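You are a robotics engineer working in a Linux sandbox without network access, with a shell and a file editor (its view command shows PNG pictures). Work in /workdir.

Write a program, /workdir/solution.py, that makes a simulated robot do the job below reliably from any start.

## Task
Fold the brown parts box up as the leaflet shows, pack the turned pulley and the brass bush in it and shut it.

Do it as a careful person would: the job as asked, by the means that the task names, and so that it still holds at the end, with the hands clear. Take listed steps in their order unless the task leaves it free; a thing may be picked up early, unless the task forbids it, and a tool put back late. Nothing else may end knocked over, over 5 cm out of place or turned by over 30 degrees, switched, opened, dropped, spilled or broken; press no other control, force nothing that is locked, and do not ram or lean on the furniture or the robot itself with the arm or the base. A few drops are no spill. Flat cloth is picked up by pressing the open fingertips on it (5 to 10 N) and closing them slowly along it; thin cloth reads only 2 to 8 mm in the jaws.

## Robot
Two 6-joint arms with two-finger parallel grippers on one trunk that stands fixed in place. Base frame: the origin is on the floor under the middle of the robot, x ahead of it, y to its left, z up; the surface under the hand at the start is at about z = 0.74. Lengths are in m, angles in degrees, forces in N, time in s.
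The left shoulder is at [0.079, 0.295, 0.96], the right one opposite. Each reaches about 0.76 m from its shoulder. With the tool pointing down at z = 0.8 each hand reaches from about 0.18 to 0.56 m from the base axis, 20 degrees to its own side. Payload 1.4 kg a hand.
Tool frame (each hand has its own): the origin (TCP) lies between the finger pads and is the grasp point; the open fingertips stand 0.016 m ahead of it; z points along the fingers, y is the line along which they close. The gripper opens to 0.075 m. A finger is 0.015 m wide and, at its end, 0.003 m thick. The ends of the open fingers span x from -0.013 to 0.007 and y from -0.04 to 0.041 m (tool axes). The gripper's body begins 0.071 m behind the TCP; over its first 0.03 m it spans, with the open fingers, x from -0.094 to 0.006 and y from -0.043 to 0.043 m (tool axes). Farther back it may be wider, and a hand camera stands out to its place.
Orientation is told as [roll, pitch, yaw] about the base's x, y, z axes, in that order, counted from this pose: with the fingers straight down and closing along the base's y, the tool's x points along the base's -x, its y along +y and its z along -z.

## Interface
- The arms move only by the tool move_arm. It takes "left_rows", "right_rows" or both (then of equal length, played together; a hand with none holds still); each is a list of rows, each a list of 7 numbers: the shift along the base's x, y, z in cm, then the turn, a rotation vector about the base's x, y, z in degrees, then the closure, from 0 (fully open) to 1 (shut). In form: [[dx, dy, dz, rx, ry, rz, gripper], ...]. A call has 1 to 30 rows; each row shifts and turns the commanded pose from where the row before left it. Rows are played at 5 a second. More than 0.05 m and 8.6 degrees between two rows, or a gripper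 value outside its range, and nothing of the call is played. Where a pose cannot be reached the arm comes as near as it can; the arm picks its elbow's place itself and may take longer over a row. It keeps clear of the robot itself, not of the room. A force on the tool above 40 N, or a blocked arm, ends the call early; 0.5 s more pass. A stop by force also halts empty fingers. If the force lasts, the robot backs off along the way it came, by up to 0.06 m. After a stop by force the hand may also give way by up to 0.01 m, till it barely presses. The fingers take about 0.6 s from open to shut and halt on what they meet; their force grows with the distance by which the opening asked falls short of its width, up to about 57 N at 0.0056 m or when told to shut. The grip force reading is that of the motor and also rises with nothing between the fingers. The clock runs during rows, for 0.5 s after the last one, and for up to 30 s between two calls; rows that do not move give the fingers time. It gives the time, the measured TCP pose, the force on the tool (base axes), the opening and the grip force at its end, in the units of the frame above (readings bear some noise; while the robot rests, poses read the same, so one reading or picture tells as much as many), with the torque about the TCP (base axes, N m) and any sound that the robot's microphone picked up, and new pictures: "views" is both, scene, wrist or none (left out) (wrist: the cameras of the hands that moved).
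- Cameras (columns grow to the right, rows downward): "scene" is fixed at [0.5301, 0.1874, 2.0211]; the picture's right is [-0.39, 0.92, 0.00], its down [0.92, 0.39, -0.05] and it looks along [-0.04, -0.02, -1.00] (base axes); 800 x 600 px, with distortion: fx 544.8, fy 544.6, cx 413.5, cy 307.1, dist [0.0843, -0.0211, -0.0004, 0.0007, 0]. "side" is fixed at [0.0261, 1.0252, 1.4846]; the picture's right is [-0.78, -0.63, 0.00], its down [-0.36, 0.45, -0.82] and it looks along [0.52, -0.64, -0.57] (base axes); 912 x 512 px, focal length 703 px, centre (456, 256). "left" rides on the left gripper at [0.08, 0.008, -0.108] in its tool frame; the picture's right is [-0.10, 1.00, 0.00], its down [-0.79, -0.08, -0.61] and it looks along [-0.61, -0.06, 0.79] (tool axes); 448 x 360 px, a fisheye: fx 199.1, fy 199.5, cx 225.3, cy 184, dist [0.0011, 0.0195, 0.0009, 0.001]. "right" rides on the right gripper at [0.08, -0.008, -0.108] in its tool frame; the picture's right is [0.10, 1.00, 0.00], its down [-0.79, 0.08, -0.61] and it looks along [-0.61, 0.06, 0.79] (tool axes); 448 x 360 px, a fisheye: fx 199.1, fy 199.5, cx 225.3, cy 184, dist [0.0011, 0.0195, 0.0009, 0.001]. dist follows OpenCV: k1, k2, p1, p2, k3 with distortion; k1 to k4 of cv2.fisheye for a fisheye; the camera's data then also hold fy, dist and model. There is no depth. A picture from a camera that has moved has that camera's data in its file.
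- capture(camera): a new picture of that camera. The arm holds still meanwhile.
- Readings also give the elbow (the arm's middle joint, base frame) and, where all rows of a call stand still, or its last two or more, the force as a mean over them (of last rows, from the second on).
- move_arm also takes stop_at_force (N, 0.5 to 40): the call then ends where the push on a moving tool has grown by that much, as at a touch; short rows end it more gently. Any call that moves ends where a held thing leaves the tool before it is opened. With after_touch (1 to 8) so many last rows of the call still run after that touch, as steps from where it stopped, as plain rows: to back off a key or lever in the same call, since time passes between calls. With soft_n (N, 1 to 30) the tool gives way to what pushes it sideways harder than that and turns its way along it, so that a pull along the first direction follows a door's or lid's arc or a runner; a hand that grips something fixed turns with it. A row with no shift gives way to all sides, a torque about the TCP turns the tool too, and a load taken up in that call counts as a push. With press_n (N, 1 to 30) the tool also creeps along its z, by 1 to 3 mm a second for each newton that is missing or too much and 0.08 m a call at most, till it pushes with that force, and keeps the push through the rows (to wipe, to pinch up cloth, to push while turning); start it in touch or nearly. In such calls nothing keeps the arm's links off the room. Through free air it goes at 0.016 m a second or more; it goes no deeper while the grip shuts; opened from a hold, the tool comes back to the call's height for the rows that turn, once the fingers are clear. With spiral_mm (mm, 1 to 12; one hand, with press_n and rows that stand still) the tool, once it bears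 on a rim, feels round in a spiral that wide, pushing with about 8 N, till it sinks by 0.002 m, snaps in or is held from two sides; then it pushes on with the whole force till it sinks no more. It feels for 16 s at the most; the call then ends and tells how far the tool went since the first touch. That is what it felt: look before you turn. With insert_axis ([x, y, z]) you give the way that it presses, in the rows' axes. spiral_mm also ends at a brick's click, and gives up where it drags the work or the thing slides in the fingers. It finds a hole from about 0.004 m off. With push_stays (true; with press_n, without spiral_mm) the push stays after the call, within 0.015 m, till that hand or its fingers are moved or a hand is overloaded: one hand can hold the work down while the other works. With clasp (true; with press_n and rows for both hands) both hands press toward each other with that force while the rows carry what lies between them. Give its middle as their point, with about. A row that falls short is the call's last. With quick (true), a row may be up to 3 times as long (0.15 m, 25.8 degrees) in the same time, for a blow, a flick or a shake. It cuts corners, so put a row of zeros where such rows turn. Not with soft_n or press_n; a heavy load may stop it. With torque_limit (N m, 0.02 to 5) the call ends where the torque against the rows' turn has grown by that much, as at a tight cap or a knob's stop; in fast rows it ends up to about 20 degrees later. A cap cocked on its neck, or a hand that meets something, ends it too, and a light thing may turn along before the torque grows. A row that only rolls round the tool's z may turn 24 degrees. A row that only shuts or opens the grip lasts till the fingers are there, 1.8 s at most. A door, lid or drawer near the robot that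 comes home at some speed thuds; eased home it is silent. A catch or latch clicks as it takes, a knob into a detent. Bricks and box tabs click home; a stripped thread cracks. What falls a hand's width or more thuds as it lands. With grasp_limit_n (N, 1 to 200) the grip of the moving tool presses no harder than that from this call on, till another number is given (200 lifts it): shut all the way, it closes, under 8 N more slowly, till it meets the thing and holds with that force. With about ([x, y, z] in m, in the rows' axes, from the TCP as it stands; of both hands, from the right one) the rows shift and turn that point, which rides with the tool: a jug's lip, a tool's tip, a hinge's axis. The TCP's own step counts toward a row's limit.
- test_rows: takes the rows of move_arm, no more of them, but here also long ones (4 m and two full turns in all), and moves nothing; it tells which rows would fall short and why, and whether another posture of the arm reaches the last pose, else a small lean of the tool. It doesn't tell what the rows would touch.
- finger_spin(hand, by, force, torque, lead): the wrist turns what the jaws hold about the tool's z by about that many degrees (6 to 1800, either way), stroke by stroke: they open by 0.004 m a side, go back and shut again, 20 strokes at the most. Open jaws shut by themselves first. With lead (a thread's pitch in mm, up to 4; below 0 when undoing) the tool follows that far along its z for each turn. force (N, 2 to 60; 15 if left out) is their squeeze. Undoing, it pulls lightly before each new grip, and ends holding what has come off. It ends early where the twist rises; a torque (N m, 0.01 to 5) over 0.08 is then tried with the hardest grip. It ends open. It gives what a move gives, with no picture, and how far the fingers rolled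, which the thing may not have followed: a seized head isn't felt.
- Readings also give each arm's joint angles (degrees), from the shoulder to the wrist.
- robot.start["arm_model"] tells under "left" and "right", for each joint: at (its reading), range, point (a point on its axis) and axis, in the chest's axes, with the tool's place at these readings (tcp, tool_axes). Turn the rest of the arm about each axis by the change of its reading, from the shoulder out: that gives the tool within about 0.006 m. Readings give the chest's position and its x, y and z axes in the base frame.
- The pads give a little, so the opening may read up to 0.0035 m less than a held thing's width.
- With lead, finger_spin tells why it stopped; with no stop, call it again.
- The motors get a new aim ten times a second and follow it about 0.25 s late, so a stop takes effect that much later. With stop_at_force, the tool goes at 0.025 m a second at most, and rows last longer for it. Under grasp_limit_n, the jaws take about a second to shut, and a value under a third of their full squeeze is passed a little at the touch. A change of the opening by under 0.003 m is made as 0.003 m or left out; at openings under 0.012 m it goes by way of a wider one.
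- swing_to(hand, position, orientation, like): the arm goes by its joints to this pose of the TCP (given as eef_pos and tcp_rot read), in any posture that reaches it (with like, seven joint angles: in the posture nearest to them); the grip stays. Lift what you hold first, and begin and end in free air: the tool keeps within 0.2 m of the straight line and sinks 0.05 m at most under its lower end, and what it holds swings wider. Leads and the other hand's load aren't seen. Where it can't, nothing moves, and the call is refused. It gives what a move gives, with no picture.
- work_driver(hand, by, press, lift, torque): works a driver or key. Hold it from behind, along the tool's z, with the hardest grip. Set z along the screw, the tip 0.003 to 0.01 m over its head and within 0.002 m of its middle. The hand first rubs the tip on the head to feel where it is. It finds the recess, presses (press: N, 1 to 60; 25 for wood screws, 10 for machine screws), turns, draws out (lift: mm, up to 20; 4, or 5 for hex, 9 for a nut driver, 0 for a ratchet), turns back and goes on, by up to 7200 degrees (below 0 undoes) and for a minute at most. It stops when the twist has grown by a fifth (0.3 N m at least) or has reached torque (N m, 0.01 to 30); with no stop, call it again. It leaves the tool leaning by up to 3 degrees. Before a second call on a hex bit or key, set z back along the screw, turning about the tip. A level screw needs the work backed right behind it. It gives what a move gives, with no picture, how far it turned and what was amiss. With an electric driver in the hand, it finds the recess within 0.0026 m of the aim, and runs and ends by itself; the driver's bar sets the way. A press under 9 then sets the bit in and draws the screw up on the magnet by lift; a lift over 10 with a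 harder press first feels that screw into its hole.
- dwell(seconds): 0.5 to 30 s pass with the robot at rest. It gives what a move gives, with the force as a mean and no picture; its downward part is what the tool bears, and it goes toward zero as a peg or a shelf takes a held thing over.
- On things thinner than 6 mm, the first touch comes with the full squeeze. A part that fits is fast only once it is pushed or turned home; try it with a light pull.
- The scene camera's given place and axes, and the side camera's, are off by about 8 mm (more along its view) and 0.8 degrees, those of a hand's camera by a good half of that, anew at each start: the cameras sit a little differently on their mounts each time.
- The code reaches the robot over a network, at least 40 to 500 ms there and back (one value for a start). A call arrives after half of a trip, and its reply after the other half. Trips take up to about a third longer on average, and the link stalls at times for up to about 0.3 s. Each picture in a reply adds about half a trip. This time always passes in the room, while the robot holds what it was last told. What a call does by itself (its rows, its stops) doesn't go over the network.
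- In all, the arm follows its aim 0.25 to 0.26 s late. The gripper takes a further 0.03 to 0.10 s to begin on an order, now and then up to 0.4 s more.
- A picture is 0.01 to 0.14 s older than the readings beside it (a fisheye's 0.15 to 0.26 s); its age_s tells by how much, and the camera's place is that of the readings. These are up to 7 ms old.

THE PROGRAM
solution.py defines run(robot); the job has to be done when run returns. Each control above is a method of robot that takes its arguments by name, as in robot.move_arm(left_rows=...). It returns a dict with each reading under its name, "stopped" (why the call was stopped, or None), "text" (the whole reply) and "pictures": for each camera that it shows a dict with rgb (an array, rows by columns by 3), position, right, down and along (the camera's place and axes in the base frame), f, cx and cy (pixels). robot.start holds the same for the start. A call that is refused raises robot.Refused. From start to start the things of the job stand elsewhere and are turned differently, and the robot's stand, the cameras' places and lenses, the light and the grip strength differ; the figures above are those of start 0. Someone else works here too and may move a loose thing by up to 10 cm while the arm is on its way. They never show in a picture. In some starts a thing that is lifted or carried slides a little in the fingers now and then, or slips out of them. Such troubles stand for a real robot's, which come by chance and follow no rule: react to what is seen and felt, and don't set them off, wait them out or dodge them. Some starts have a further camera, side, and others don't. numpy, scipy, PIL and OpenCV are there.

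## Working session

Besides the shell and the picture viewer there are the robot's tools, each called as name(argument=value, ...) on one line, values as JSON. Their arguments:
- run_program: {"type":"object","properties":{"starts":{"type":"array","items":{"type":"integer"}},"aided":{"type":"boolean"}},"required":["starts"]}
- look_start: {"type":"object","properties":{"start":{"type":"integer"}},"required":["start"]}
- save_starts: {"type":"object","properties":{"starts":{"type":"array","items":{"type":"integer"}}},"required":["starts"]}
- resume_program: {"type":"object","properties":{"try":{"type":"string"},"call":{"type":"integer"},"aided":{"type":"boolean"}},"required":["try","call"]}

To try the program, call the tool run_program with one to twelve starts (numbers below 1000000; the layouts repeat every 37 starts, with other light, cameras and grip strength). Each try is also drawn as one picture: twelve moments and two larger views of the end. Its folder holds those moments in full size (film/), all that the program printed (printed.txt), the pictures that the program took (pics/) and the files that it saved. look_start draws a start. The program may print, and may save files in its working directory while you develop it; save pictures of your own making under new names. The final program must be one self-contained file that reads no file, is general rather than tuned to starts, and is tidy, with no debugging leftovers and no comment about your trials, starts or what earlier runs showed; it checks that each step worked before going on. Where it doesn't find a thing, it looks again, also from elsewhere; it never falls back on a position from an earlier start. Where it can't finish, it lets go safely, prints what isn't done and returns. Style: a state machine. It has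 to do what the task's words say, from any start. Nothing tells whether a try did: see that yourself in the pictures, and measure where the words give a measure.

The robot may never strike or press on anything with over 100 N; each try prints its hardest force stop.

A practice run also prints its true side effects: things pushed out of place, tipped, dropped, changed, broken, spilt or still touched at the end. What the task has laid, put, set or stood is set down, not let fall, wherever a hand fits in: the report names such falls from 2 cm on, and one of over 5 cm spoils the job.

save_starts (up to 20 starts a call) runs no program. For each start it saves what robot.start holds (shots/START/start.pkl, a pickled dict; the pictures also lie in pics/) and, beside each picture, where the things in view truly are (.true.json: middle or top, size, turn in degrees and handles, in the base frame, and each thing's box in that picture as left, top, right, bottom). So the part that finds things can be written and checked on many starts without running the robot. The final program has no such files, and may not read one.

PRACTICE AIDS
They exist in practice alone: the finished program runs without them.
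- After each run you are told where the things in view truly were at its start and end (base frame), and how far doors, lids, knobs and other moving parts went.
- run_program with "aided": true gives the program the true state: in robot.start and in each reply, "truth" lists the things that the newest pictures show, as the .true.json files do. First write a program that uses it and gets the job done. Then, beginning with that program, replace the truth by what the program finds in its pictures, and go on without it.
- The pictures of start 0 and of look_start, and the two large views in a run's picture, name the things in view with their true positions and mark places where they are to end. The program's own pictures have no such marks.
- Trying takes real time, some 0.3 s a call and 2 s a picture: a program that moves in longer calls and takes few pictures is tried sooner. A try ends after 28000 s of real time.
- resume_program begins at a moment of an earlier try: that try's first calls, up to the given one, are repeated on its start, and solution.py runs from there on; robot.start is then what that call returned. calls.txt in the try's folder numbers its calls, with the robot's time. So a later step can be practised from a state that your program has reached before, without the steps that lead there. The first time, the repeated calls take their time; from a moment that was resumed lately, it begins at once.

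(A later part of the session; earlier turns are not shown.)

```bash
cd /workdir && cat w/dry2.py
```

```text
"""dry run of the program with an ideal fake robot and no vision"""
import sys,pickle,time,traceback; sys.path.insert(0,'/workdir/w')
import prog,geo,numpy as np
from prog import *
class Fake:
    class Refused(Exception): pass
    def __init__(s,i):
        s.start=pickle.load(open(f'/workdir/shots/{i}/start.pkl','rb')); s.t=0; s.n=0; s.pics=0; s.mingap=(999,''); s.job=None; s.cmd={}; s.low={}; s.openings={h:75 for h in HANDS}
    def reply(s,**k):
        r=dict(s.start,stopped=None,text='heard: click, click' if any(f[0].f_code.co_name=='press_down' for f in traceback.walk_stack(None)) else '',time=s.t); s.n+=1
        for h,a in s.job.arms.items():
            p,R=a.chain(a.aim.joints)[:2]; R=R@DOWN
            r[h+'_eef_pos']=(p+TABLE_TOP)/1e3; r[h+'_tcp_rot']=[atan2(R[2,1],R[2,2]),atan2(-R[2,0],np.hypot(*R[:2,0])),atan2(R[1,0],R[0,0])]
            j=np.zeros(7); j[a.JOINTS]=a.aim.joints; r[h+'_joint angles']=j
            o=a.aim.opening
            if o<2:
                o=2; tip=a.aimed().at
                for f in traceback.walk_stack(None):
                    if f[0].f_code.co_name in('pick','set_down'): o=f[0].f_locals['part'].width
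                    if f[0].f_code.co_name=='seat_tabs': o=9
            r[h+'_opening']=o/1e3
        return r
    def move_arm(s,left_rows=None,right_rows=None,**k):
        for rows in left_rows,right_rows:
            if rows is not None:
                rows=np.array(rows); assert 1<=len(rows)<=30 and norm(rows[:,:3]).max()<5 and norm(rows[:,3:6]).max()<8.6 and 0<=rows[:,6].min() and rows[:,6].max()<=1
                n=len(rows)
        B=[]
        for h,rows in ('left',left_rows),('right',right_rows):
            a=s.job.arms[h]; p,R=s.cmd.setdefault(h,a.reading); L=[]
            for row in np.array(rows if rows is not None else [[0.]*7]):
                p,R=p+row[:3]*10,rotation(row[3:6])@R; L.append((p,R))
            s.cmd[h]=p,R; B.append(a.unfold(*map(np.array,zip(*L)))[1])
            if rows is not None:
                e,a.errors=a.errors,0*a.errors; m=a.posture(*map(np.array,zip(*L)))[2].min(); a.errors=e; lf=s.job.room.gap(B[-1]).min()
                for v,kind in (m,'body'),(lf-5,'leaflet'):
                    if v<-3:
                        w=' '.join([f[0].f_code.co_name+':%d'%f[1] for f in traceback.walk_stack(None) if 'prog' in f[0].f_code.co_filename and f[0].f_code.co_name not in('play','move','go','run','enter','<genexpr>','fly')][:2])
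                        s.low[h[0],kind,w]=min(round(v),s.low.get((h[0],kind,w),0))
        g=gap_between(*B).min()
        where=[f[0].f_code.co_name+':%d'%f[1] for f in traceback.walk_stack(None) if 'prog' in f[0].f_code.co_filename and f[0].f_code.co_name not in('play','move','go','run','enter','<genexpr>')][:3]
        if g<s.mingap[0]: s.mingap=(round(g),where)
        if g<22 and 'g' in sys.argv:
            G=norm(B[0][:,:,None]-B[1][:,None])-RADII[:,None]-RADII; print('   gap %.0f'%g,[int(k) for k in np.unravel_index(G.argmin(),G.shape)],len(G),where)
        s.t+=n/5+.9; return s.reply()
    def dwell(s,seconds): s.t+=seconds; return s.reply()
    def capture(s,camera): s.t+=.6; s.pics+=1; return s.reply()
    def swing_to(s,**k): return s.reply()
def main(i,verbose=False,real=None):
    T=geo.things(i); b=T['brown parts box']; true=np.r_[np.array(b['centre'][:2])*1e3,b['yaw']]
    parts={k:np.array(T[n]['centre'])*(1e3,1e3,0) for k,n in (('pulley','turned pulley'),('bush','brass bush'))}
    r=Fake(i); job=r.job=Job(r); V=[View(r.start['pictures'][k]) for k in ('scene','left','right')]
    draw=job.room.draw; job.room.draw=lambda views,place: draw(V*2,true)
    if real:
        c=[l.split()[0] for l in open(real+'/out.txt') if '===== clear' in l][0]; old=pickle.load(open(real+'/s_%s.pkl'%c,'rb'))[0]
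        old.room.draw([v.refresh() for v in old.views],old.box.place); job.room.inside,job.room.apart=old.room.inside,old.room.apart; job.room.draw=lambda *a:None; true=old.box.place
        for h in HANDS: job.arms[h].errors=old.arms[h].errors
    job.view=lambda hand: (r.capture(hand),(lambda v:(setattr(v,'arm',job.arms[hand]),v)[1])(copy(V[1])))[1]
    job.box.search=lambda views:[true]
    def locate(view,guesses=({},),calibrate=False):
        job.box.lessons[view.arm.hand]+=1
        for n in guesses[0]: job.box.angles.setdefault(n,0)
        return True
    job.box.locate=locate
    job.spot_part=lambda view,part,*a,**k: parts[part.name]
    sd=job.set_down
    def set_down(part,start,end,*a): sd(part,start,end,*a); parts[part.name]=end.at*(1,1,0); info.append('set %s %s'%(part.name[0],np.rint(end.at[:2])))
    job.set_down=set_down; info=[]; cnt=Counter()
    for n in 'push_blank','carry_box':
        def w(*a,f=getattr(job,n),n=n): cnt[n]+=1; f(*a); verbose and print(n,np.rint(job.box.place))
        setattr(job,n,w)
    import json; LF=json.load(open('/workdir/w/leaflets.json')).get(str(i)); worst=[999,None]
    pc=Planner.carry
    def carry(s,place,goal,angles):
        res=pc(s,place,goal,angles)
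        if LF:
            P=abs((placed(res[3],card_points(angles,10))-vec(*LF[:2]))@about_z(LF[2]))[...,:2]-(210,96.5)
            g=(norm(np.maximum(P,0))+np.minimum(P.max(-1),0)).min()
            if g<worst[0]: worst[:]=round(g),np.rint(goal)
        return res
    Planner.carry=carry
    en=job.enter
    def enter(state):
        if verbose: print(state,round(r.t),r.n,r.mingap); r.mingap=(999,'')
        try: return en(state)
        except Setback as e:
            info.append('SETBACK %s %s @%s'%(state,e,' '.join('%s:%d'%(f.name,f.lineno) for f in traceback.extract_tb(e.__traceback__) if 'prog' in f.filename))); return 'done'
    job.enter=enter; t=time.time()
    import io,contextlib
    with contextlib.redirect_stdout(sys.stdout if verbose else io.StringIO()): job.run()
    Planner.carry=pc
    if worst[0]<40: print(i,'LEAFLET',*worst,'carries',cnt['carry_box'],flush=True)
    bad=[x.replace('enter:','').replace('SETBACK ','') for x in info if 'SETBACK' in x]
    if r.low: print(i,'LOW',*['%s %s %s %d;'%(*k,v) for k,v in r.low.items()],flush=True)
    if verbose or bad or r.mingap[0]<10 or cnt['push_blank']>6: print(i,np.rint(true),*cnt.values(),'t%d'%r.t,r.mingap if r.mingap[0]<10 else '',*(info if verbose else bad),flush=True)
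    if verbose and job.planner: print({k:(np.rint(v),job.planner.shortfall(k,v[None])) for k,v in job.planner.places.items()})
    return job
if __name__=='__main__':
    ids=[int(a) for a in sys.argv[1:] if a.isdigit()]
    reals=[a.split('_') for a in sys.argv[1:] if '_' in a]
    for r_,s in reals: main(int(s)%37,'v' in sys.argv,'/workdir/runs/%03d_start%s'%(int(r_),s))
    for i in ids or (() if reals else range(37)): main(i,'v' in sys.argv)
```

```bash
cd /workdir && cat src/j_job.py
```

```text
# ---------------------------------------------------------------- the job

class Job(Hands):
    """A state machine: each state does one step, checks it and names the next state. After a setback the hands
    back off and the state begins again from what is seen."""

    TRIES = 6
    AFTER_SETBACK = dict.fromkeys(('shut', 'press', 'reopen'), 'check_lid')
    GOALS = {'survey': 'the box is not folded, the parts are not packed and the box is not shut',
             'pack': 'the parts are not both packed and the box is not shut',
             'check_lid': 'the box is not shut'}
    # Postures over the blank: x, y, z, tilt, spin and lean.
    CALIBRATION = ((0, 0, 130, 0, 0, 0), (-40, 40, 90, -15, 50, 15), (-40, -40, 70, 20, 70, -15),
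                   (30, 0, 60, 25, -20, 25), (0, 50, 60, -10, -70, -25), (-60, -40, 60, 15, -50, 0),
                   (0, 0, 60, 30, 0, -25))

    def __init__(self, robot):
        super().__init__(robot)
        self.views = [View(robot.start['pictures'][hand], self.arms[hand]) for hand in HANDS]
        self.tries, self.undone = Counter(), self.GOALS['survey']

    def run(self, state='survey'):
        while state != 'done':
            self.undone = self.GOALS.get(state, self.undone)
            self.tries[state] += 1
            if self.tries[state] > self.TRIES:
                print(f'Stopped at the step "{state}": {self.undone}.')
                return
            try:
                state = self.enter(state)
            except (Setback, self.rig.robot.Refused) as setback:
                print(f'{state}: {setback}')
                self.back_off()
                if isinstance(setback, NoWay) and self.station and self.tries[state] > 1:
                    self.planner.shun(self.station, self.box.place)
                state = self.AFTER_SETBACK.get(state, state)
        print('The box is folded, packed and shut.')

    def enter(self, state):
        return getattr(self, state)()

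    def back_off(self):
        """Lets go of everything and takes the hands out of the way."""
        for hand, arm in self.arms.items():
            if self.rig.carrying and hand == 'right' and arm.opening > 20:
                with suppress(Setback):
                    pose = arm.measured()
                    self.rig.move(hand, [raised(pose, 4 - pose.at[2], opening=0, step=5)], stop_at_force=8)
        self.rig.carrying = False
        for hand, arm in self.arms.items():
            with suppress(Setback):
                pose = arm.measured()
                opening = pose.opening + 14 if arm.aim.opening < pose.opening - .8 else pose.opening
                self.rig.move(hand, [pose._replace(opening=min(opening, FULL_OPENING))], rest=3, grasp_limit_n=200)
        low = [hand for hand, arm in self.arms.items() if arm.aimed().at[2] < 160]
        for step, waiting in (self.withdraw, low), (self.rig.resync, list(HANDS)), (self.park, list(HANDS)):
            for hand in HANDS * 2:
                if hand in waiting:
                    with suppress(Setback):
                        step(hand)
                        waiting.remove(hand)

    # -------- getting ready

    def survey(self):
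        """Looks at the table from high up and finds the flat blank."""
        def lookout(arm, heading, radius):
            return outward(arm, vec(*arm.root[:2], 290) + about_z(heading)[:, 0] * radius, 16, opening=0)

        for hand, arm in self.arms.items():
            self.rig.move(hand, [lookout(arm, azimuth(arm, arm.aimed().at), 260)])
        for heading, radius in (20, 200), (-35, 220):
            for side, (hand, arm) in zip((1, -1), self.arms.items()):
                self.rig.fly(hand, lookout(arm, side * heading, radius), 3)
                self.views.append(self.view(hand))
        for self.box.place in self.box.search(self.views + [View(self.rig.picture('scene'))]):
            if sum(self.box.locate(view.refresh(), calibrate=True) for view in self.views[::-1]) >= 2:
                self.room.draw([view.refresh() for view in self.views], self.box.place)
                return 'calibrate'
        self.box.place = None
        raise Setback('the flat blank is nowhere to be seen')

    def study_blank(self, rounds):
        """Looks at the flat blank in many postures, from which the arms' errors follow."""
        for hand in HANDS:
            side = 1 if hand == 'left' else -1
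            self.park(other(hand))
            for x, y, z, tilt, spin, lean in rounds:
                at = vec(*self.box.place[:2]) + (x, side * (y + 30), z)
                with suppress(NoWay):
                    self.fly(hand, self.viewpoint(hand, at, (tilt, tilt + 12), side * spin, side * lean), 3)
                    self.views.append(self.view(hand))
                    self.box.locate(self.views[-1], calibrate=True)
            if self.box.lessons[hand] < 3:
                raise Setback(f'the {hand} camera does not see the blank well')

    def calibrate(self):
        self.study_blank(self.CALIBRATION[:4])
        self.room.draw([view.refresh() for view in self.views], self.box.place)
        self.planner = Planner(self.rig, self.room)
        return 'clear'

    def clear(self):
        """Finds the parts and sets them down where the folding won't sweep them away."""
        views = [view for view in self.views[::-1] if view.arm.hand == 'right']
        for part in PARTS:
            seen = (self.spot_part(view, part, vec(400, -120), 280) for view in views)
            if part.name not in self.parts and (at := next((at for at in seen if at is not None), None)) is not None:
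                self.parts[part.name] = at
        area = self.planner.work_area(self.box.place)
        for part in PARTS:
            at = self.parts[part.name] if part.name in self.parts else self.find(part)
            if area.query(at)[0] < 60 or self.planner.reach('right', at, PACKING_TILT) < 10:
                self.put_aside(part, area)
        return 'place'

    def place(self):
        self.park('right')
        self.look('left')
        self.bring_to('sides')
        self.study_blank(self.CALIBRATION[1:])
        return 'sides'

    # -------- the leaflet's steps

    def sides(self):
        for hand, fold in SIDES.items():
            if self.box.angles[fold.name] < 81:
                self.bring_to('sides')
                if self.fold_over(hand, fold) < 81:
                    raise Setback(f'the {fold.name} does not stand')
                self.box.angles.update({f'{hand} {end} ear': -20 for end in END_NAME.values()})
        return 'ears'

    def ears(self):
        for ear in EARS:
            name = ear_name(*ear)
            if self.box.angles[name] < EAR_IN:
                self.bring_to(name)
                if self.turn_ear(*ear) < EAR_IN - 15:
                    raise Setback(f'the {name} has sprung back')
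        self.park(*HANDS)
        return 'front_wall'

    def front_angles(self):
        """The angles of the front wall, and of the inner wall against it."""
        wall, top, inner = (self.box.angles[name] for name in ROLLED)
        return wall, top + inner

    def look_at_front(self):
        guesses = [dict(zip(ROLLED, (wall, min(bend, 45), max(bend - 45, 0))))
                   for wall in range(0, 90, 10) for bend in range(0, 130, 15)]
        self.look('right', guesses + [ROLLED], vec(-70, -110, 150))
        return self.front_angles()

    def front_wall(self):
        """Lifts the front wall and the inner wall off the table, so that the jaws get round them."""
        self.bring_to('front')
        self.park('right')
        self.hold('left', INNER_WALL.holder, INNER_WALL.holding)
        if self.front_angles()[1] < 25:
            self.approach('right', INNER_WALL.beyond(10, 0))
            self.poke('right', INNER_WALL, INNER_WALL.end, INNER_WALL.thrust, 4)
            self.box.angles['wall top'] = 41
            if self.look_at_front()[1] < 25:
                raise Setback('the inner wall is still flat')
        wall = self.front_angles()[0]
        if wall < 35:
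            fold = FRONT_WALL
            self.fly('right', self.above('right', in_world(self.box.place, FRONT_START), 88))
            self.go('right', FRONT_START, rest=1)
            if wall < 10:
                self.go('right', *CURL, rest=1)
                self.rig.wait(5)
            self.go('right', fold.beyond(25, 15, fold.lean, step=10), fold.beyond(15, 2, fold.lean), rest=1)
            self.go('right', fold.beyond(0, 2, fold.lean),
                    *(fold.push(angle, 14) for angle in np.linspace(14, fold.end, 10)), rest=1)
            self.rig.wait(8)
            self.go('right', fold.push(70, 14, 0), fold.push(55, 14, 0), fold.push(45, 14, 0, 15),
                    fold.beyond(30, 45, fold.lean))
            self.box.angles['front wall'] = springs_back_to(86)
            if self.look_at_front()[0] < 35:
                raise Setback('the front wall does not stay up')
        self.withdraw('left')
        return 'roll'

    def roll(self):
        """Rolls the inner wall over the ears and presses its tabs into their slots."""
        if self.tries['roll'] > 1 and self.look_at_front()[0] < 35:
            return 'front_wall'
        self.bring_to('front')
        self.hold('left', ROLL_HOLDER)
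        if self.box.angles['front wall'] < 80:
            self.roll_inner_wall()
        else:
            self.approach('right', OVER_THE_ROLL, 80)
            self.go('right', OVER_THE_ROLL, astride(9, 36), rest=1)
        for _ in range(5):
            if 'click' not in self.rig.heard:
                self.seat_tabs()
        self.go('right', astride(90, 24)._replace(step=15))
        self.let_go('left')
        if self.look_at_front()[0] < 80 or 'click' not in self.rig.heard:
            raise Setback('the tabs have not clicked home')
        self.box.angles.update(ROLLED)
        return 'wings'

    def roll_inner_wall(self):
        """The inner wall first rides on the ears and drags them in. Eased off, it lets them spring back."""
        def follows(poses):
            for pose in poses:
                self.go('right', pose)
            return self.tip('right')[2] < poses[-1].at[2] + 15

        entry, self.rig.heard = roll(35, 20, 30, 55, load=0), ''
        self.fly('right', in_world(self.box.place, shifted(entry, 0, -20, 70)))
        self.go('right', entry._replace(step=15), rest=1)
        if not (follows(ROLL_UP) and any(follows(ROLL_OVER) for _ in range(3)) and follows(ROLL_DOWN)):
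            raise Setback('the inner wall has jammed on the ears')
        self.go('right', astride(28, 28, 3), astride(20, 33, 2), astride(9, 36), rest=1)
        self.box.angles.update(ROLLED)

    def seat_tabs(self):
        """A hard pinch drags the tabs to their slots; a light one lets the rear pad take the inner wall down."""
        for opening in 30, 26, 22, 18, 14, 8, 0:
            self.go('right', astride(9, opening), rest=3)
        if self.arms['right'].opening < 4 and 'click' not in self.rig.heard:
            raise Setback('the jaws have missed the rolled wall')
        self.press_down((8, 18))
        self.go('right', astride(22, 24), rest=1)
        self.go('right', astride(22, 0), rest=5, grasp_limit_n=10)
        self.press_down((5, 10, 14, 18, 22) if self.arms['right'].opening < 12 else ())

    def press_down(self, forces):
        """Pushes the pinched wall down till both tabs click, and opens the jaws."""
        for force in forces:
            if self.rig.heard.count('click') < 2 and self.tip('right')[2] > 6:
                self.go('right', astride(self.tip('right')[2] - 2, 0, force=-force * Z), rest=2)
        height = self.tip('right')[2]
        self.go('right', astride(height, 0), rest=1)
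        self.go('right', astride(height, 24), rest=2, grasp_limit_n=200)

    def wings(self):
        """The lid's wings and flap are creased while the lid still lies on the table, which backs them."""
        for hand, fold in WINGS.items():
            if self.box.angles[fold.name] < 86:
                self.bring_to('wings')
                if self.fold_over(hand, fold) < 86:
                    raise Setback(f'the {fold.name} does not stand')
        return 'flap'

    def flap(self):
        self.bring_to('lid')
        if self.fold_over('left', FLAP) < 40:
            raise Setback('the flap does not stand')
        return 'back_wall'

    def look_at_lid(self):
        """The angles of the back wall and the lid."""
        guesses = [{**guess, 'flap': flap} for guess in between({'back wall': (0, 96), 'lid': (0, 96)}, 8)
                   for flap in (28, 52, 88)]
        self.look('left', guesses, vec(-120, 80, 200))
        return self.box.angles['back wall'], self.box.angles['lid']

    def hold_wall_top(self):
        """Holds the box down by its front wall, which leaves the lid room to come over."""
        self.park('left')
        for shift in 0, -4:
            self.hold('right', shifted(TOP_HOLDER, 0, shift, 0), vec(0, 6, -22), 60)
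            if self.tip('right')[1] < TOP_HOLDER.at[1] + shift + 5:
                return
            self.withdraw('right')
        raise Setback('the right hand slips off the front wall')

    def lift_lid(self):
        """Lifts the lid and the back wall by the flap, till they stay high enough to be pushed from behind."""
        wall, lid, flap = (self.box.angles[name] for name in ('back wall', 'lid', 'flap'))
        self.approach('left', flap_pinch(wall, flap, 30, 50, lid), 50)
        self.go('left', flap_pinch(wall, flap, 30, 50, lid), flap_pinch(wall, flap, 30, 0, lid))
        self.pinch_card('left', flap_pinch(wall, flap, 0, 0, lid))
        lifts = [flap_pinch(max(angle, wall + lid / 2), flap, 0) for angle in (10, 20, 26, 35, 43, 50, 55, 60)]
        lifts = [pose for pose in lifts if self.reaches('left', pose)]
        self.go('left', *lifts, rest=1)
        self.rig.wait(6)
        self.go('left', *lifts[:1:-1])
        self.go('left', flap_pinch(26, flap, 30))
        self.go('left', flap_pinch(26, flap, 30, 50))
        self.box.angles.update({'back wall': 18, 'lid': 0})

    def raise_back_wall(self):
        """Pushes the lid from behind till the back wall stands."""
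        if self.box.angles['back wall'] < 25:
            self.lift_lid()
        wall, lid = self.box.angles['back wall'], max(0, self.box.angles['lid'])
        entry = lid_push(wall - 8, lid, gap=5)
        self.fly('left', in_world(self.box.place, shifted(entry, 0, 60, max(0, 80 - entry.at[2]))))
        self.go('left', shifted(entry, 0, 55, 0), entry, rest=1)
        self.go('left', *(lid_push(angle, lid, .7) for angle in sweep(wall, WALL_UP, 10)), rest=1)
        return lid

    def back_wall(self):
        if self.tries['back_wall'] > 1:
            self.look_at_lid()
        self.bring_to('lid')
        self.hold_wall_top()
        lid = self.raise_back_wall()
        self.rig.wait(6)
        self.go('left', *(lid_push(angle, lid) for angle in (80, 70, 60, 50)), lid_push(45, lid, gap=25))
        self.box.angles['back wall'] = 42
        self.withdraw('left')
        self.let_go('right')
        if self.look_at_lid()[0] < 30:
            raise Setback('the back wall does not stay up')
        return 'pack'

    def pack(self):
        """Sets the parts down in the box. One that has slipped into it is taken up again if the fingers fit."""
        self.box.foreign = .2
        for part in PARTS:
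            if part.name not in self.packed:
                self.bring_to('lid')
                self.park('left')
                self.look('right')
                at = self.find(part)
                if not self.inside(at) and self.planner.reach('right', at, PACKING_TILT) < 5:
                    self.put_aside(part, cKDTree(self.box.points() * (1, 1, 0)))
                if not self.inside(at) or self.grip_in_box(part):
                    tilt, start = self.pick(part, (PACKING_TILT, 5, 22))
                    slot = -part.slot if any(taken @ part.slot > 0 for taken in self.packed.values()) else part.slot
                    self.set_down(part, start, in_world(self.box.place, part_in_box(part, slot, tilt)), 80)
                    if not self.inside(self.find(part)):
                        raise Setback(f'the {part.name} is not in the box')
                self.packed[part.name] = self.in_box(self.parts.pop(part.name))
        return 'check_lid'

    def check_lid(self):
        """Sees how far the lid is shut and names what is left to do."""
        self.park('right')
        wall, lid = self.look_at_lid()
        if wall + lid < 170:
            return 'press' if wall + lid > 140 else 'reopen' if lid > 20 else 'shut'
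        self.park('left')
        return 'done'

    def shut(self):
        """The left hand brings the lid over and then backs the box; the right one tucks the flap in."""
        self.bring_to('lid')
        self.hold_wall_top()
        lid = self.raise_back_wall()
        self.box.angles.update({'back wall': 60, 'lid': 45})
        if self.tries['shut'] > 1:  # a lid that has been creased before gives way, unless it is pushed near its hinge
            self.go('left', *(lid_push(WALL_UP, lid, 1.5, lower=lower) for lower in (0, 80)), rest=1)
            self.rig.wait(8)
            self.go('left', *(lid_push(WALL_UP, angle, 1.5, lower=lower) for angle, lower in ((20, 78), (28, 40))))
            lid = 34
        self.go('left', *(lid_push(WALL_UP, angle, 1.5) for angle in np.linspace(lid, 46, 6)), rest=1)
        self.go('left', lid_push(WALL_UP, 38, .5), rest=1)
        if self.tip('left')[2] > lid_push(WALL_UP, 38).at[2] + 5:
            raise Setback('the wings have caught on the ears')
        self.go('right', TOP_HOLDER, shifted(TOP_HOLDER, 0, -4, 5), OFF_THE_TOP)
        self.go('left', *(lid_push(90, angle, 1.5) for angle in (48, 55, 60)), rest=3)
        self.box.angles.update({'back wall': 88, 'lid': 58})
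        before = self.box.place
        self.glance('right', between({'lid': (48, 68), 'flap': (24, 64)}))
        if distance(self.box.place, before) > 25:
            raise Setback('the box has slid away')
        flap = self.box.angles['flap']
        self.go('right', BEFORE_TUCK, Tuck(55, flap).front_only(38, 58, 20),
                Tuck(55, flap).front_only(38, 58), Tuck(55, max(68, flap + 8)).front_only(38, 58), rest=1)
        self.go('left', lid_push(90, 60, gap=20), lid_push(90, 60)._replace(at=vec(0, 100, 125)),
                BACKSTOP._replace(at=vec(0, 100, 70)), BACKSTOP._replace(at=vec(0, 85, 14), step=20))
        stop = self.come_down('left', in_world(self.box.place, BACKSTOP), 9)
        self.rig.move('left', [raised(stop, 7), stop._replace(step=4), stop._replace(force=-15 * Z)], rest=1)
        self.tuck()
        self.go('left', BACKSTOP._replace(at=vec(0, 88, 2)), BACKSTOP._replace(at=vec(0, 135, 50)))
        self.rig.wait(8)
        self.withdraw('right')
        self.box.angles.update({'back wall': 89, 'lid': 91, 'flap': 88})
        return 'check_lid'

    def tuck(self):
        """Bends the flap under, lowers the lid till the flap is behind the front wall, and pushes it home."""
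        correction = np.zeros(3)
        bending = [Tuck(lid, flap).front_only(lean, opening) for lid, flap, lean, opening in (
            (54, 72, 36, 58), (53, 80, 32, 54), (52, 90, 28, 50), (52, 100, 25, 46), (53, 110, 24, 42))]
        lowering = [[Tuck(*angles).both() for angles in stage]
                    for stage in ([(55, 116)], [(59, 116), (63, 116)], [(66, 115), (70, 112)])]
        entering = [[Tuck(72, 108).both()]]
        entering += [[Tuck(lid, 90).rear_only(lean, opening, vec(0, *force))] for lid, lean, opening, force in (
            (73, 28, 41, (2, -2)), (75, 22, 43, (1, -3)), (77, 16, 46, (0, -3)), (79, 10, 48, (0, -3)))]
        for number, stage in enumerate([bending, *lowering, *entering]):
            self.go('right', *(pose._replace(at=pose.at + correction) for pose in stage), rest=1)
            lag = stage[-1].at - self.tip('right')
            if number <= len(lowering):
                correction += np.clip(lag * (0, .5, .5), -3, 3)
        if lag[2] < -6:
            raise Setback('the flap has not gone in')
        self.go('right', *(Tuck(lid, 90).rear_only(lean, opening, -force * Z) for lid, lean, opening, force in (
            (84, 4, 43, 3), (90, 0, 42, 4), (90, 0, 42, 7))), rest=2)

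    def press(self):
        """Presses down a lid whose flap is in."""
        self.park('left')
        self.hold('right', ON_THE_LID, -7 * Z)
        self.rig.wait(8)
        self.withdraw('right')
        return 'check_lid'

    def reopen(self):
        """A lid that has been down is too slack for tucking. Laid flat again, it gets its spring back."""
        self.bring_to('lid')
        self.park('left')
        self.approach('right', LAYING_BACK[0], 60)
        self.go('right', *LAYING_BACK, rest=1)
        self.rig.wait(10)
        self.box.angles.update({'back wall': 7, 'lid': 7})
        self.let_go('right')
        if sum(self.look_at_lid()) > 35:
            raise Setback('the lid does not lie flat')
        self.fold_over('left', FLAP)
        return 'check_lid'


def run(robot):
    Job(robot).run()
```

```bash
cd /workdir && cat src/h_hands.py
```

```text
# ---------------------------------------------------------------- looking and handling

class Hands:
    """What the robot can do at the box and with the parts."""

    def __init__(self, robot):
        self.room = Room()
        self.rig = Rig(robot, self.room)
        self.arms = self.rig.arms
        self.box = Tracker(self.arms)
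        self.planner = self.station = None
        self.parts, self.packed, self.near_misses, self.futile = {}, {}, Counter(), []

    def go(self, hand, *poses, **options):
        self.rig.move(hand, [in_world(self.box.place, pose) for pose in poses], **options)

    def in_box(self, at):
        return (at - vec(*self.box.place[:2])) @ about_z(self.box.place[2])

    def reaches(self, hand, pose):
        return self.rig.margin_of(hand, in_world(self.box.place, pose)) > -4

    def tip(self, hand, point=TIP):
        return self.in_box(self.arms[hand].measured(point).at)

    def view(self, hand):
        return View(self.rig.picture(hand), self.arms[hand], View.AHEAD[self.room.on_table(View.AHEAD) > 10])

    def fly(self, hand, pose, rest=0):
        self.mind_the_box()
        self.rig.fly(hand, pose, rest)

    def park(self, *hands):
        self.mind_the_box()
        for hand in hands:
            self.rig.park(hand)

    def mind_the_box(self):
        if self.box.place is not None:
            self.rig.clutter = np.vstack([self.box.points(), *(at + 20 * Z for at in self.parts.values())])

    def viewpoint(self, hand, at, tilts=(0, 15, 30), spin=0, lean=0):
        """The pose nearest to a world point that the hand can take."""
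        arm = self.arms[hand]
        for near in sorted(at + grid(span(160, 32), span(224, 32), [0]), key=lambda near: norm(near - at)):
            for tilt in tilts:
                pose = outward(arm, near, tilt, spin, lean, 0)
                if self.rig.margin_of(hand, pose) > 15 and self.rig.apart(hand, pose) > 30:
                    return pose
        raise NoWay(f'the {hand} hand has no room to look')

    def look(self, hand, guesses=({},), at=vec(0, 30, 150)):
        """Finds the box from above a point of it, else from other places, else anywhere on the table."""
        views = []
        for shift in (0, 0, 0), (-60, 0, 50), (0, 0, 110):
            target = placed(self.box.place, [at])[0] + shift
            target = np.maximum(target, (0, -np.inf, self.box.points()[:, 2].max() + 50))
            self.fly(hand, self.viewpoint(hand, target), 3)
            views.append(self.view(hand))
            if self.box.locate(views[-1], guesses):
                return
        last = self.box.place
        for self.box.place in self.box.search(views + [View(self.rig.picture('scene'))]):
            if any(self.box.locate(view, guesses) for view in views):
                return
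        self.box.place = last
        raise Setback('the box does not show as expected')

    def above(self, hand, pose, height):
        """A world pose raised by a height, or by less where the arm's reach ends."""
        heights = np.linspace(height, .6 * height, 5)
        return raised(pose, max(heights, key=lambda z: min(self.rig.margin_of(hand, raised(pose, z)), 8)))

    def glance(self, hand, guesses):
        """Finds the box from where a hand is. A picture that surprises gives way to a second one."""
        place, angles = self.box.place, dict(self.box.angles)
        if self.box.locate(self.view(hand), guesses) and distance(self.box.place, place) < 12:
            return True
        self.box.place, self.box.angles = place, angles
        self.rig.wait(1)
        return self.box.locate(self.view(hand), guesses)

    def approach(self, hand, pose, height=100, guesses=({},)):
        """Goes above a pose at the box and makes sure that the box is still in its place, unless it is being held."""
        before = self.box.place
        pose = self.above(hand, in_world(before, pose), height)
        self.fly(hand, pose, 3)
        if not self.glance(hand, guesses) and self.tip(other(hand))[2] > WALL_TOP + 10:
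            self.look(hand)
            self.fly(hand, pose)
        if distance(self.box.place, before) > 25:
            raise Setback('the box has been moved')

    def hold(self, hand, pose, force=-18 * Z, height=100, guesses=({},)):
        self.approach(hand, pose, height, guesses)
        aim = self.come_down(hand, in_world(self.box.place, pose._replace(force=force)), 12)
        self.rig.move(hand, [raised(aim, 0, step=5), aim], rest=1)
        if norm((self.tip(hand) - pose.at) * (.5, .5, 1)) > 14:
            raise Setback(f'the {hand} hand has no hold on the box')

    def come_down(self, hand, pose, height):
        """Stops above a world pose, and gives the pose to aim at in order to arrive there."""
        above = raised(pose, height, step=12)
        self.rig.move(hand, [above], rest=1)
        return shifted(pose, *np.clip(above.at - self.arms[hand].measured(pose.point).at, -5, 5) * (1, 1, 0))

    def withdraw(self, hand, length=70):
        """Takes the force off and draws the fingers back the way they point, or up if there is no room for that."""
        pose = self.arms[hand].aimed()
        ends = (pose._replace(at=pose.at + length * way, step=15) for way in (-pose.turn[:, 2], Z))
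        self.rig.move(hand, [pose, max(ends, key=lambda end: min(self.rig.margin_of(hand, end), -8))])

    def let_go(self, hand):
        self.withdraw(hand)
        self.park(hand)

    # -------- moving the box

    def push_blank(self, goal):
        before = self.box.place
        (hand, tilt, spin), way, after = self.planner.push(before, goal, list(self.parts.values()), self.futile)
        poses = [outward(self.arms[hand], at, tilt, spin, opening=0)._replace(force=-2.5 * Z, step=10) for at in way]
        self.park(other(hand))
        self.fly(hand, self.above(hand, poses[0], 100), 3)
        if self.box.locate(self.view(hand), calibrate=True) and distance(self.box.place, before) > 12:
            return
        self.futile.append(way[0])
        self.rig.move(hand, [raised(poses[0], 25, step=15), raised(poses[0], 0, step=5), *poses], rest=1)
        course = (way[-1] - way[-2]) / norm(way[-1] - way[-2])
        lag = np.clip((way[-1] - self.arms[hand].measured().at) @ course, 0, 25)
        if self.rig.margin_of(hand, farther := shifted(poses[-1], *lag * course)) > 5 < lag:
            self.rig.move(hand, [farther], rest=1)
        back = shifted(poses[-1], *-8 * course)
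        self.rig.move(hand, [raised(back, 0), self.above(hand, back, 50)])
        self.box.place, self.box.anchor = after, None
        self.look(hand)
        if distance(self.box.place, before) > .4 * distance(after, before):
            self.futile.clear()

    def carry_box(self, goal):
        hand, sx, flip, places = self.planner.carry(self.box.place, goal, self.box.angles)
        self.park(other(hand))
        self.approach(hand, wall_pinch(sx, flip, 40), 80)
        self.go(hand, wall_pinch(sx, flip, 40))
        self.pinch_card(hand, wall_pinch(sx, flip))
        self.rig.move(hand, [in_world(place, wall_pinch(sx, flip, lift=1)) for place in places[1:]], rest=2)
        self.box.place = places[-1]
        self.go(hand, wall_pinch(sx, flip, 25))
        self.rig.move(hand, [self.above(hand, in_world(self.box.place, wall_pinch(sx, flip, 25)), 60)])
        self.look(hand)

    def pinch_card(self, hand, pose):
        self.go(hand, pose, rest=3)
        if not 1 < self.arms[hand].opening < 4.5:
            raise Setback(f'the {hand} hand has missed the card')

    def bring_to(self, station):
        """Pushes the flat blank, or carries the box by a side, to where both hands can do a stage's work."""
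        self.station = None
        for _ in range(14):
            if self.planner.suits(station, self.box.place, self.near_misses[station]):
                self.station = station
                return
            self.near_misses[station] += distance(self.box.place, self.planner.places[station]) < 70
            walled = all(self.box.angles[fold.name] > 70 for fold in SIDES.values())
            (self.carry_box if walled else self.push_blank)(self.planner.places[station])
        raise Setback('the box does not get to its place')

    # -------- folding

    def poke(self, hand, fold, top, push, grow=0):
        """Lifts a flat panel by its cut edge till the crease keeps it a little off the table."""
        self.go(hand, fold.beyond(11, 12, step=20), fold.beyond(7, 0), fold.beyond(7, 0, force=-3 * Z),
                fold.beyond(0, 0, force=-3 * Z - 2 * fold.out), fold.beyond(0, 0, force=-4 * Z - push * fold.out))
        lead = reached = 0
        for goal in top / 2, top * .8, *[top] * 5:
            poses = [fold.poke(angle, np.interp(angle, [33, 48], [push, 7]), min(1.5, angle / 15) + lead, grow)
                     for angle in sweep(reached, goal, 4)[1:]]
            self.go(hand, *poses, rest=1)
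            at = self.tip(hand, poses[-1].point)
            radius, angle = fold.polar(at)
            if radius < fold.length - 15:
                self.go(hand, fold.pose(at + 2 * Z, fold.POKE_LEAN), fold.beyond(25, at[2] + 2, step=12))
                return False
            if angle > top - 2:
                break
            lead, reached = lead + .08 * (goal - angle), goal
        self.rig.wait(4)
        self.go(hand, fold.poke(top, 3, 0, grow), fold.poke(.75 * top, 2, 0, grow), fold.poke(.5 * top, 1, 0, grow),
                fold.beyond(25, .7 * fold.length * sin(top), step=12))
        return angle > top - 10

    def fold_over(self, hand, fold):
        """Folds a panel from where it is far enough over to spring back to its place, and looks at the result."""
        start = self.box.angles[fold.name]
        self.park(hand)
        self.hold(other(hand), fold.holder, fold.holding)
        loose, self.box.angles = self.box.angles, {**self.box.angles, 'back wall': 0, 'lid': 0}
        if start < 25:
            self.approach(hand, fold.beyond(10, 0))
            any(self.poke(hand, fold, 33, fold.thrust + more) for more in (0, 2, 4))
            self.go(hand, fold.beyond(9, 7, fold.lean, step=10), fold.beyond(7, 0, fold.lean, -3 * Z), rest=1)
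            start, error = 9, Z * np.clip(self.tip(hand, fold.push(0).point)[2] - .3, -3, 3)
            entry = [fold.beyond(6, 1, fold.lean), fold.push(start, load=0)]
        else:
            entry, error = [fold.push(start, load=0, gap=15)], 0
            self.approach(hand, entry[0], 60)
        angles = np.r_[np.arange(start, 40, 6), np.arange(max(start, 40), fold.end, 8), fold.end]
        poses = entry + [fold.push(angle, start) for angle in angles]
        self.go(hand, *(pose._replace(at=pose.at + error) for pose in poses), rest=1)
        self.rig.wait(8)
        self.go(hand, *(fold.push(angle, load=0) for angle in np.linspace(fold.end, .6 * fold.end - 14, 6)))
        self.box.angles = {**loose, fold.name: springs_back_to(fold.end)}
        self.withdraw(hand)
        self.withdraw(other(hand))
        watcher = other(hand) if fold.end > 120 else hand
        self.park(other(watcher))
        self.look(watcher, between({fold.name: (0, 112)}), fold.hinge - 70 * fold.out + 150 * Z)
        return self.box.angles[fold.name]

    def turn_ear(self, sx, sy):
        """Turns an ear past its place, with a new pinch where the wrist's range ends, and looks at the result."""
        hand, name, holder = SIDE_NAME[sx], ear_name(sx, sy), ear_holder(sx, sy)
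        guesses = between({name: (-40, 104)}, 8)
        self.park(hand)
        self.hold(other(hand), holder, -8 * Z, guesses=guesses)
        while (start := self.box.angles[name]) < EAR_IN:
            angles = sweep(start, 148 if sy > 0 else 140, 4)
            counts = {flip: np.cumprod([self.reaches(hand, ear_pinch(sx, sy, angle, flip)) for angle in angles]).sum()
                      for flip in (1, -1)}
            flip = max(counts, key=counts.get)
            end = angles[max(counts[flip] - 1, 0)]
            rest = springs_back_to(end)
            if rest < max(start, 0) + 5:
                raise NoWay(f'the {hand} hand cannot turn the {name}')
            self.approach(hand, ear_pinch(sx, sy, start, flip, 45), 75)
            self.go(hand, ear_pinch(sx, sy, start, flip, 45))
            self.go(other(hand), holder._replace(force=-18 * Z))
            self.pinch_card(hand, ear_pinch(sx, sy, start, flip))
            self.go(hand, *(ear_pinch(sx, sy, angle, flip) for angle in sweep(start, end, 7)), rest=1)
            self.rig.wait(8)
            self.box.angles[name] = rest
            self.go(hand, *(ear_pinch(sx, sy, angle, flip) for angle in sweep(end, rest, 7)),
                    ear_pinch(sx, sy, rest, flip, side=92))
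            self.go(hand, ear_pinch(sx, sy, rest, flip, 25, side=90))
            self.go(other(hand), holder)
            self.go(hand, ear_pinch(sx, sy, rest, flip, 25, 50, side=90))
        self.withdraw(other(hand))
        self.park(hand)
        self.approach(other(hand), holder, guesses=guesses)
        return self.box.angles[name]

    # -------- the parts

    def spot_part(self, view, part, middle, reach):
        """The part's place if it shows clearly in this view."""
        def allowed(points):
            return (self.room.on_table(points) > 5) & (self.room.from_leaflet(points) > 30)

        at, clarity = find_part(view, part, middle, reach, allowed)
        return at if clarity > .37 else None

    def find(self, part):
        """Looks for a part where it was last seen, then over the table's right half and the box."""
        spots = [self.parts[part.name]] if part.name in self.parts else []
        self.park('left')
        for at in spots + [vec(350, -250), vec(520, -200), vec(400, 0), vec(280, -100)]:
            self.fly('right', self.viewpoint('right', at + Z * max(150, self.box.points()[:, 2].max() + 40)), 3)
            found = self.spot_part(self.view('right'), part, at, 170)
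            if found is not None:
                self.parts[part.name] = found
                return found
        self.parts.pop(part.name, None)
        raise Setback(f'the {part.name} is nowhere to be seen')

    def inside(self, at):
        return bool(np.all(abs(self.in_box(at)[:2]) < (75, 45)))

    def grip_in_box(self, part):
        """The pose, if there is one, in which the fingers fit between a part, the walls and the other part."""
        at, opening = self.in_box(self.parts[part.name]), part.flange + 10
        for heading, room in (0, 54 - abs(at[1] - 2)), (90, 88 - abs(at[0])):
            pose = part_in_box(part, at, heading=heading)._replace(opening=opening)
            tips = at + np.outer((-.5, .5), pose.turn[:, 1] * opening)
            if room > opening / 2 + 17 and all(norm(tips - taken).min() > 36 for taken in self.packed.values()):
                return in_world(self.box.place, pose)
        return None

    def other_things(self, part):
        return np.vstack([self.box.points(), *(at for name, at in self.parts.items() if name != part.name)])

    def grip_for(self, part, tilts):
        """The first tilt with which the open fingers reach a part, and the pose that is clearest of other things."""
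        at, others = self.parts[part.name], self.other_things(part)
        heading = azimuth(self.arms['right'], at)
        if self.inside(at) and (pose := self.grip_in_box(part)):
            return PACKING_TILT, pose
        at = at + X * np.clip(TRUNK_FRONT + 35 - at[0], 0, 6)
        for tilt in tilts if at[0] - part.flange / 2 > TRUNK_FRONT else ():
            poses = [round_part(at, part.grip, heading + spin, tilt) for spin in (0, 25, -25, 50, -50, 80, -80)]
            poses = [pose for pose in poses if min(self.rig.margin_of('right', raised(pose, z)) for z in (0, 60)) > 5]
            if poses:
                return tilt, max(poses, key=lambda pose: min(45, *(
                    norm(others - pose.at - y * pose.turn[:, 1]).min() for y in (-42, 42))))
        return None, None

    def close_on(self, hand, part, pose, squeeze):
        self.rig.move(hand, [pose], rest=1)
        self.rig.move(hand, [pose._replace(opening=0)], rest=4, grasp_limit_n=20)
        self.rig.move(hand, [pose._replace(opening=0)], rest=1, grasp_limit_n=squeeze)
        if abs(self.arms[hand].opening - part.width) > 5 and abs(self.arms[hand].opening - part.flange) > 3:
            raise Setback(f'the fingers have missed the {part.name}')

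    def fetch_plan(self, part):
        """The hand and the poses that take a part to a free place nearby which is well in the right hand's reach."""
        def way(heading, tilt):
            grip = round_part(at, 8, heading, tilt)
            return [*(shifted(grip, *-back * grip.turn[:, 2]) for back in (70, 35)), grip,
                    round_part(goal, 8, heading, tilt), round_part(goal, 60, heading, .7 * tilt)]

        def margin(plan):
            return min(self.rig.margin_of(plan[0], pose) for pose in plan[1])

        at = self.parts[part.name]
        goals = at + 80 * about_z(np.arange(0, 360, 15))[..., 0]
        merits = (self.planner.reach('right', goals, PACKING_TILT), cKDTree(self.other_things(part)).query(goals)[0],
                  self.room.on_table(goals))
        goal = goals[np.argmax(np.minimum(merits, 50).sum(0))]
        ways = [way(heading, tilt) for heading in range(-90, 91, 15) for tilt in (-34, -20, 5, 25, 42)]
        plan = max(product(HANDS, ways), key=margin)
        if margin(plan) < -8:
            raise Setback(f'the {part.name} is out of reach')
        return plan

    def fetch(self, part):
        """Draws a part out that lies too far off for the right hand, or under the trunk's edge."""
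        hand, (entry, _, grip, end, above) = self.fetch_plan(part)
        self.park(other(hand))
        self.fly(hand, entry)
        self.close_on(hand, part, grip, 20)
        self.rig.move(hand, [raised(grip, 6, opening=0), raised(end, 6, opening=0), end._replace(opening=0)], rest=1)
        self.rig.move(hand, [end], rest=2, grasp_limit_n=200)
        self.rig.move(hand, [above])
        self.parts[part.name] = end.at * (1, 1, 0)

    def pick(self, part, tilts):
        for _ in range(5):
            self.find(part)
            tilt, pose = self.grip_for(part, tilts)
            if pose is None:
                self.fetch(part)
                continue
            self.fly('right', raised(pose, 60), 3)
            found = self.spot_part(self.view('right'), part, pose.at, 130)
            if found is not None and norm(found - self.parts[part.name]) < 9:
                break
        else:
            raise Setback(f'the {part.name} does not stay in its place')
        pose = self.come_down('right', pose, 20)
        self.close_on('right', part, pose, 200)
        self.rig.carrying = True
        del self.parts[part.name]
        return tilt, pose._replace(opening=0)

    def set_down(self, part, start, end, height):
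        """Carries the held part from one world pose to another at a height, and lets it go there."""
        arm = self.arms['right']
        self.rig.move('right', [raised(start, height, step=15)])
        self.rig.move('right', [raised(end, height + start.at[2] - end.at[2], step=25)], rest=1)
        if arm.opening < part.width - 8:
            raise Setback(f'the {part.name} has slipped out of the fingers')
        end = self.come_down('right', end, 15)
        self.rig.move('right', [end._replace(force=-1.5 * Z, step=4)], rest=1)
        self.rig.carrying = False
        opening = arm.opening + 12
        self.rig.move('right', [end._replace(opening=opening)], rest=2)
        self.rig.move('right', [raised(end, height, opening=opening, step=15)])
        self.parts[part.name] = end.at * (1, 1, 0)

    def put_aside(self, part, area):
        tilt, start = self.pick(part, (PACKING_TILT, 5, 25, -10, 35, -20, -28, 42, 48))
        spot = self.planner.spot(area, start.at, tilt, self.parts.values())
        self.set_down(part, start, outward(self.arms['right'], spot + part.grip * Z, tilt, opening=0), 30)
```

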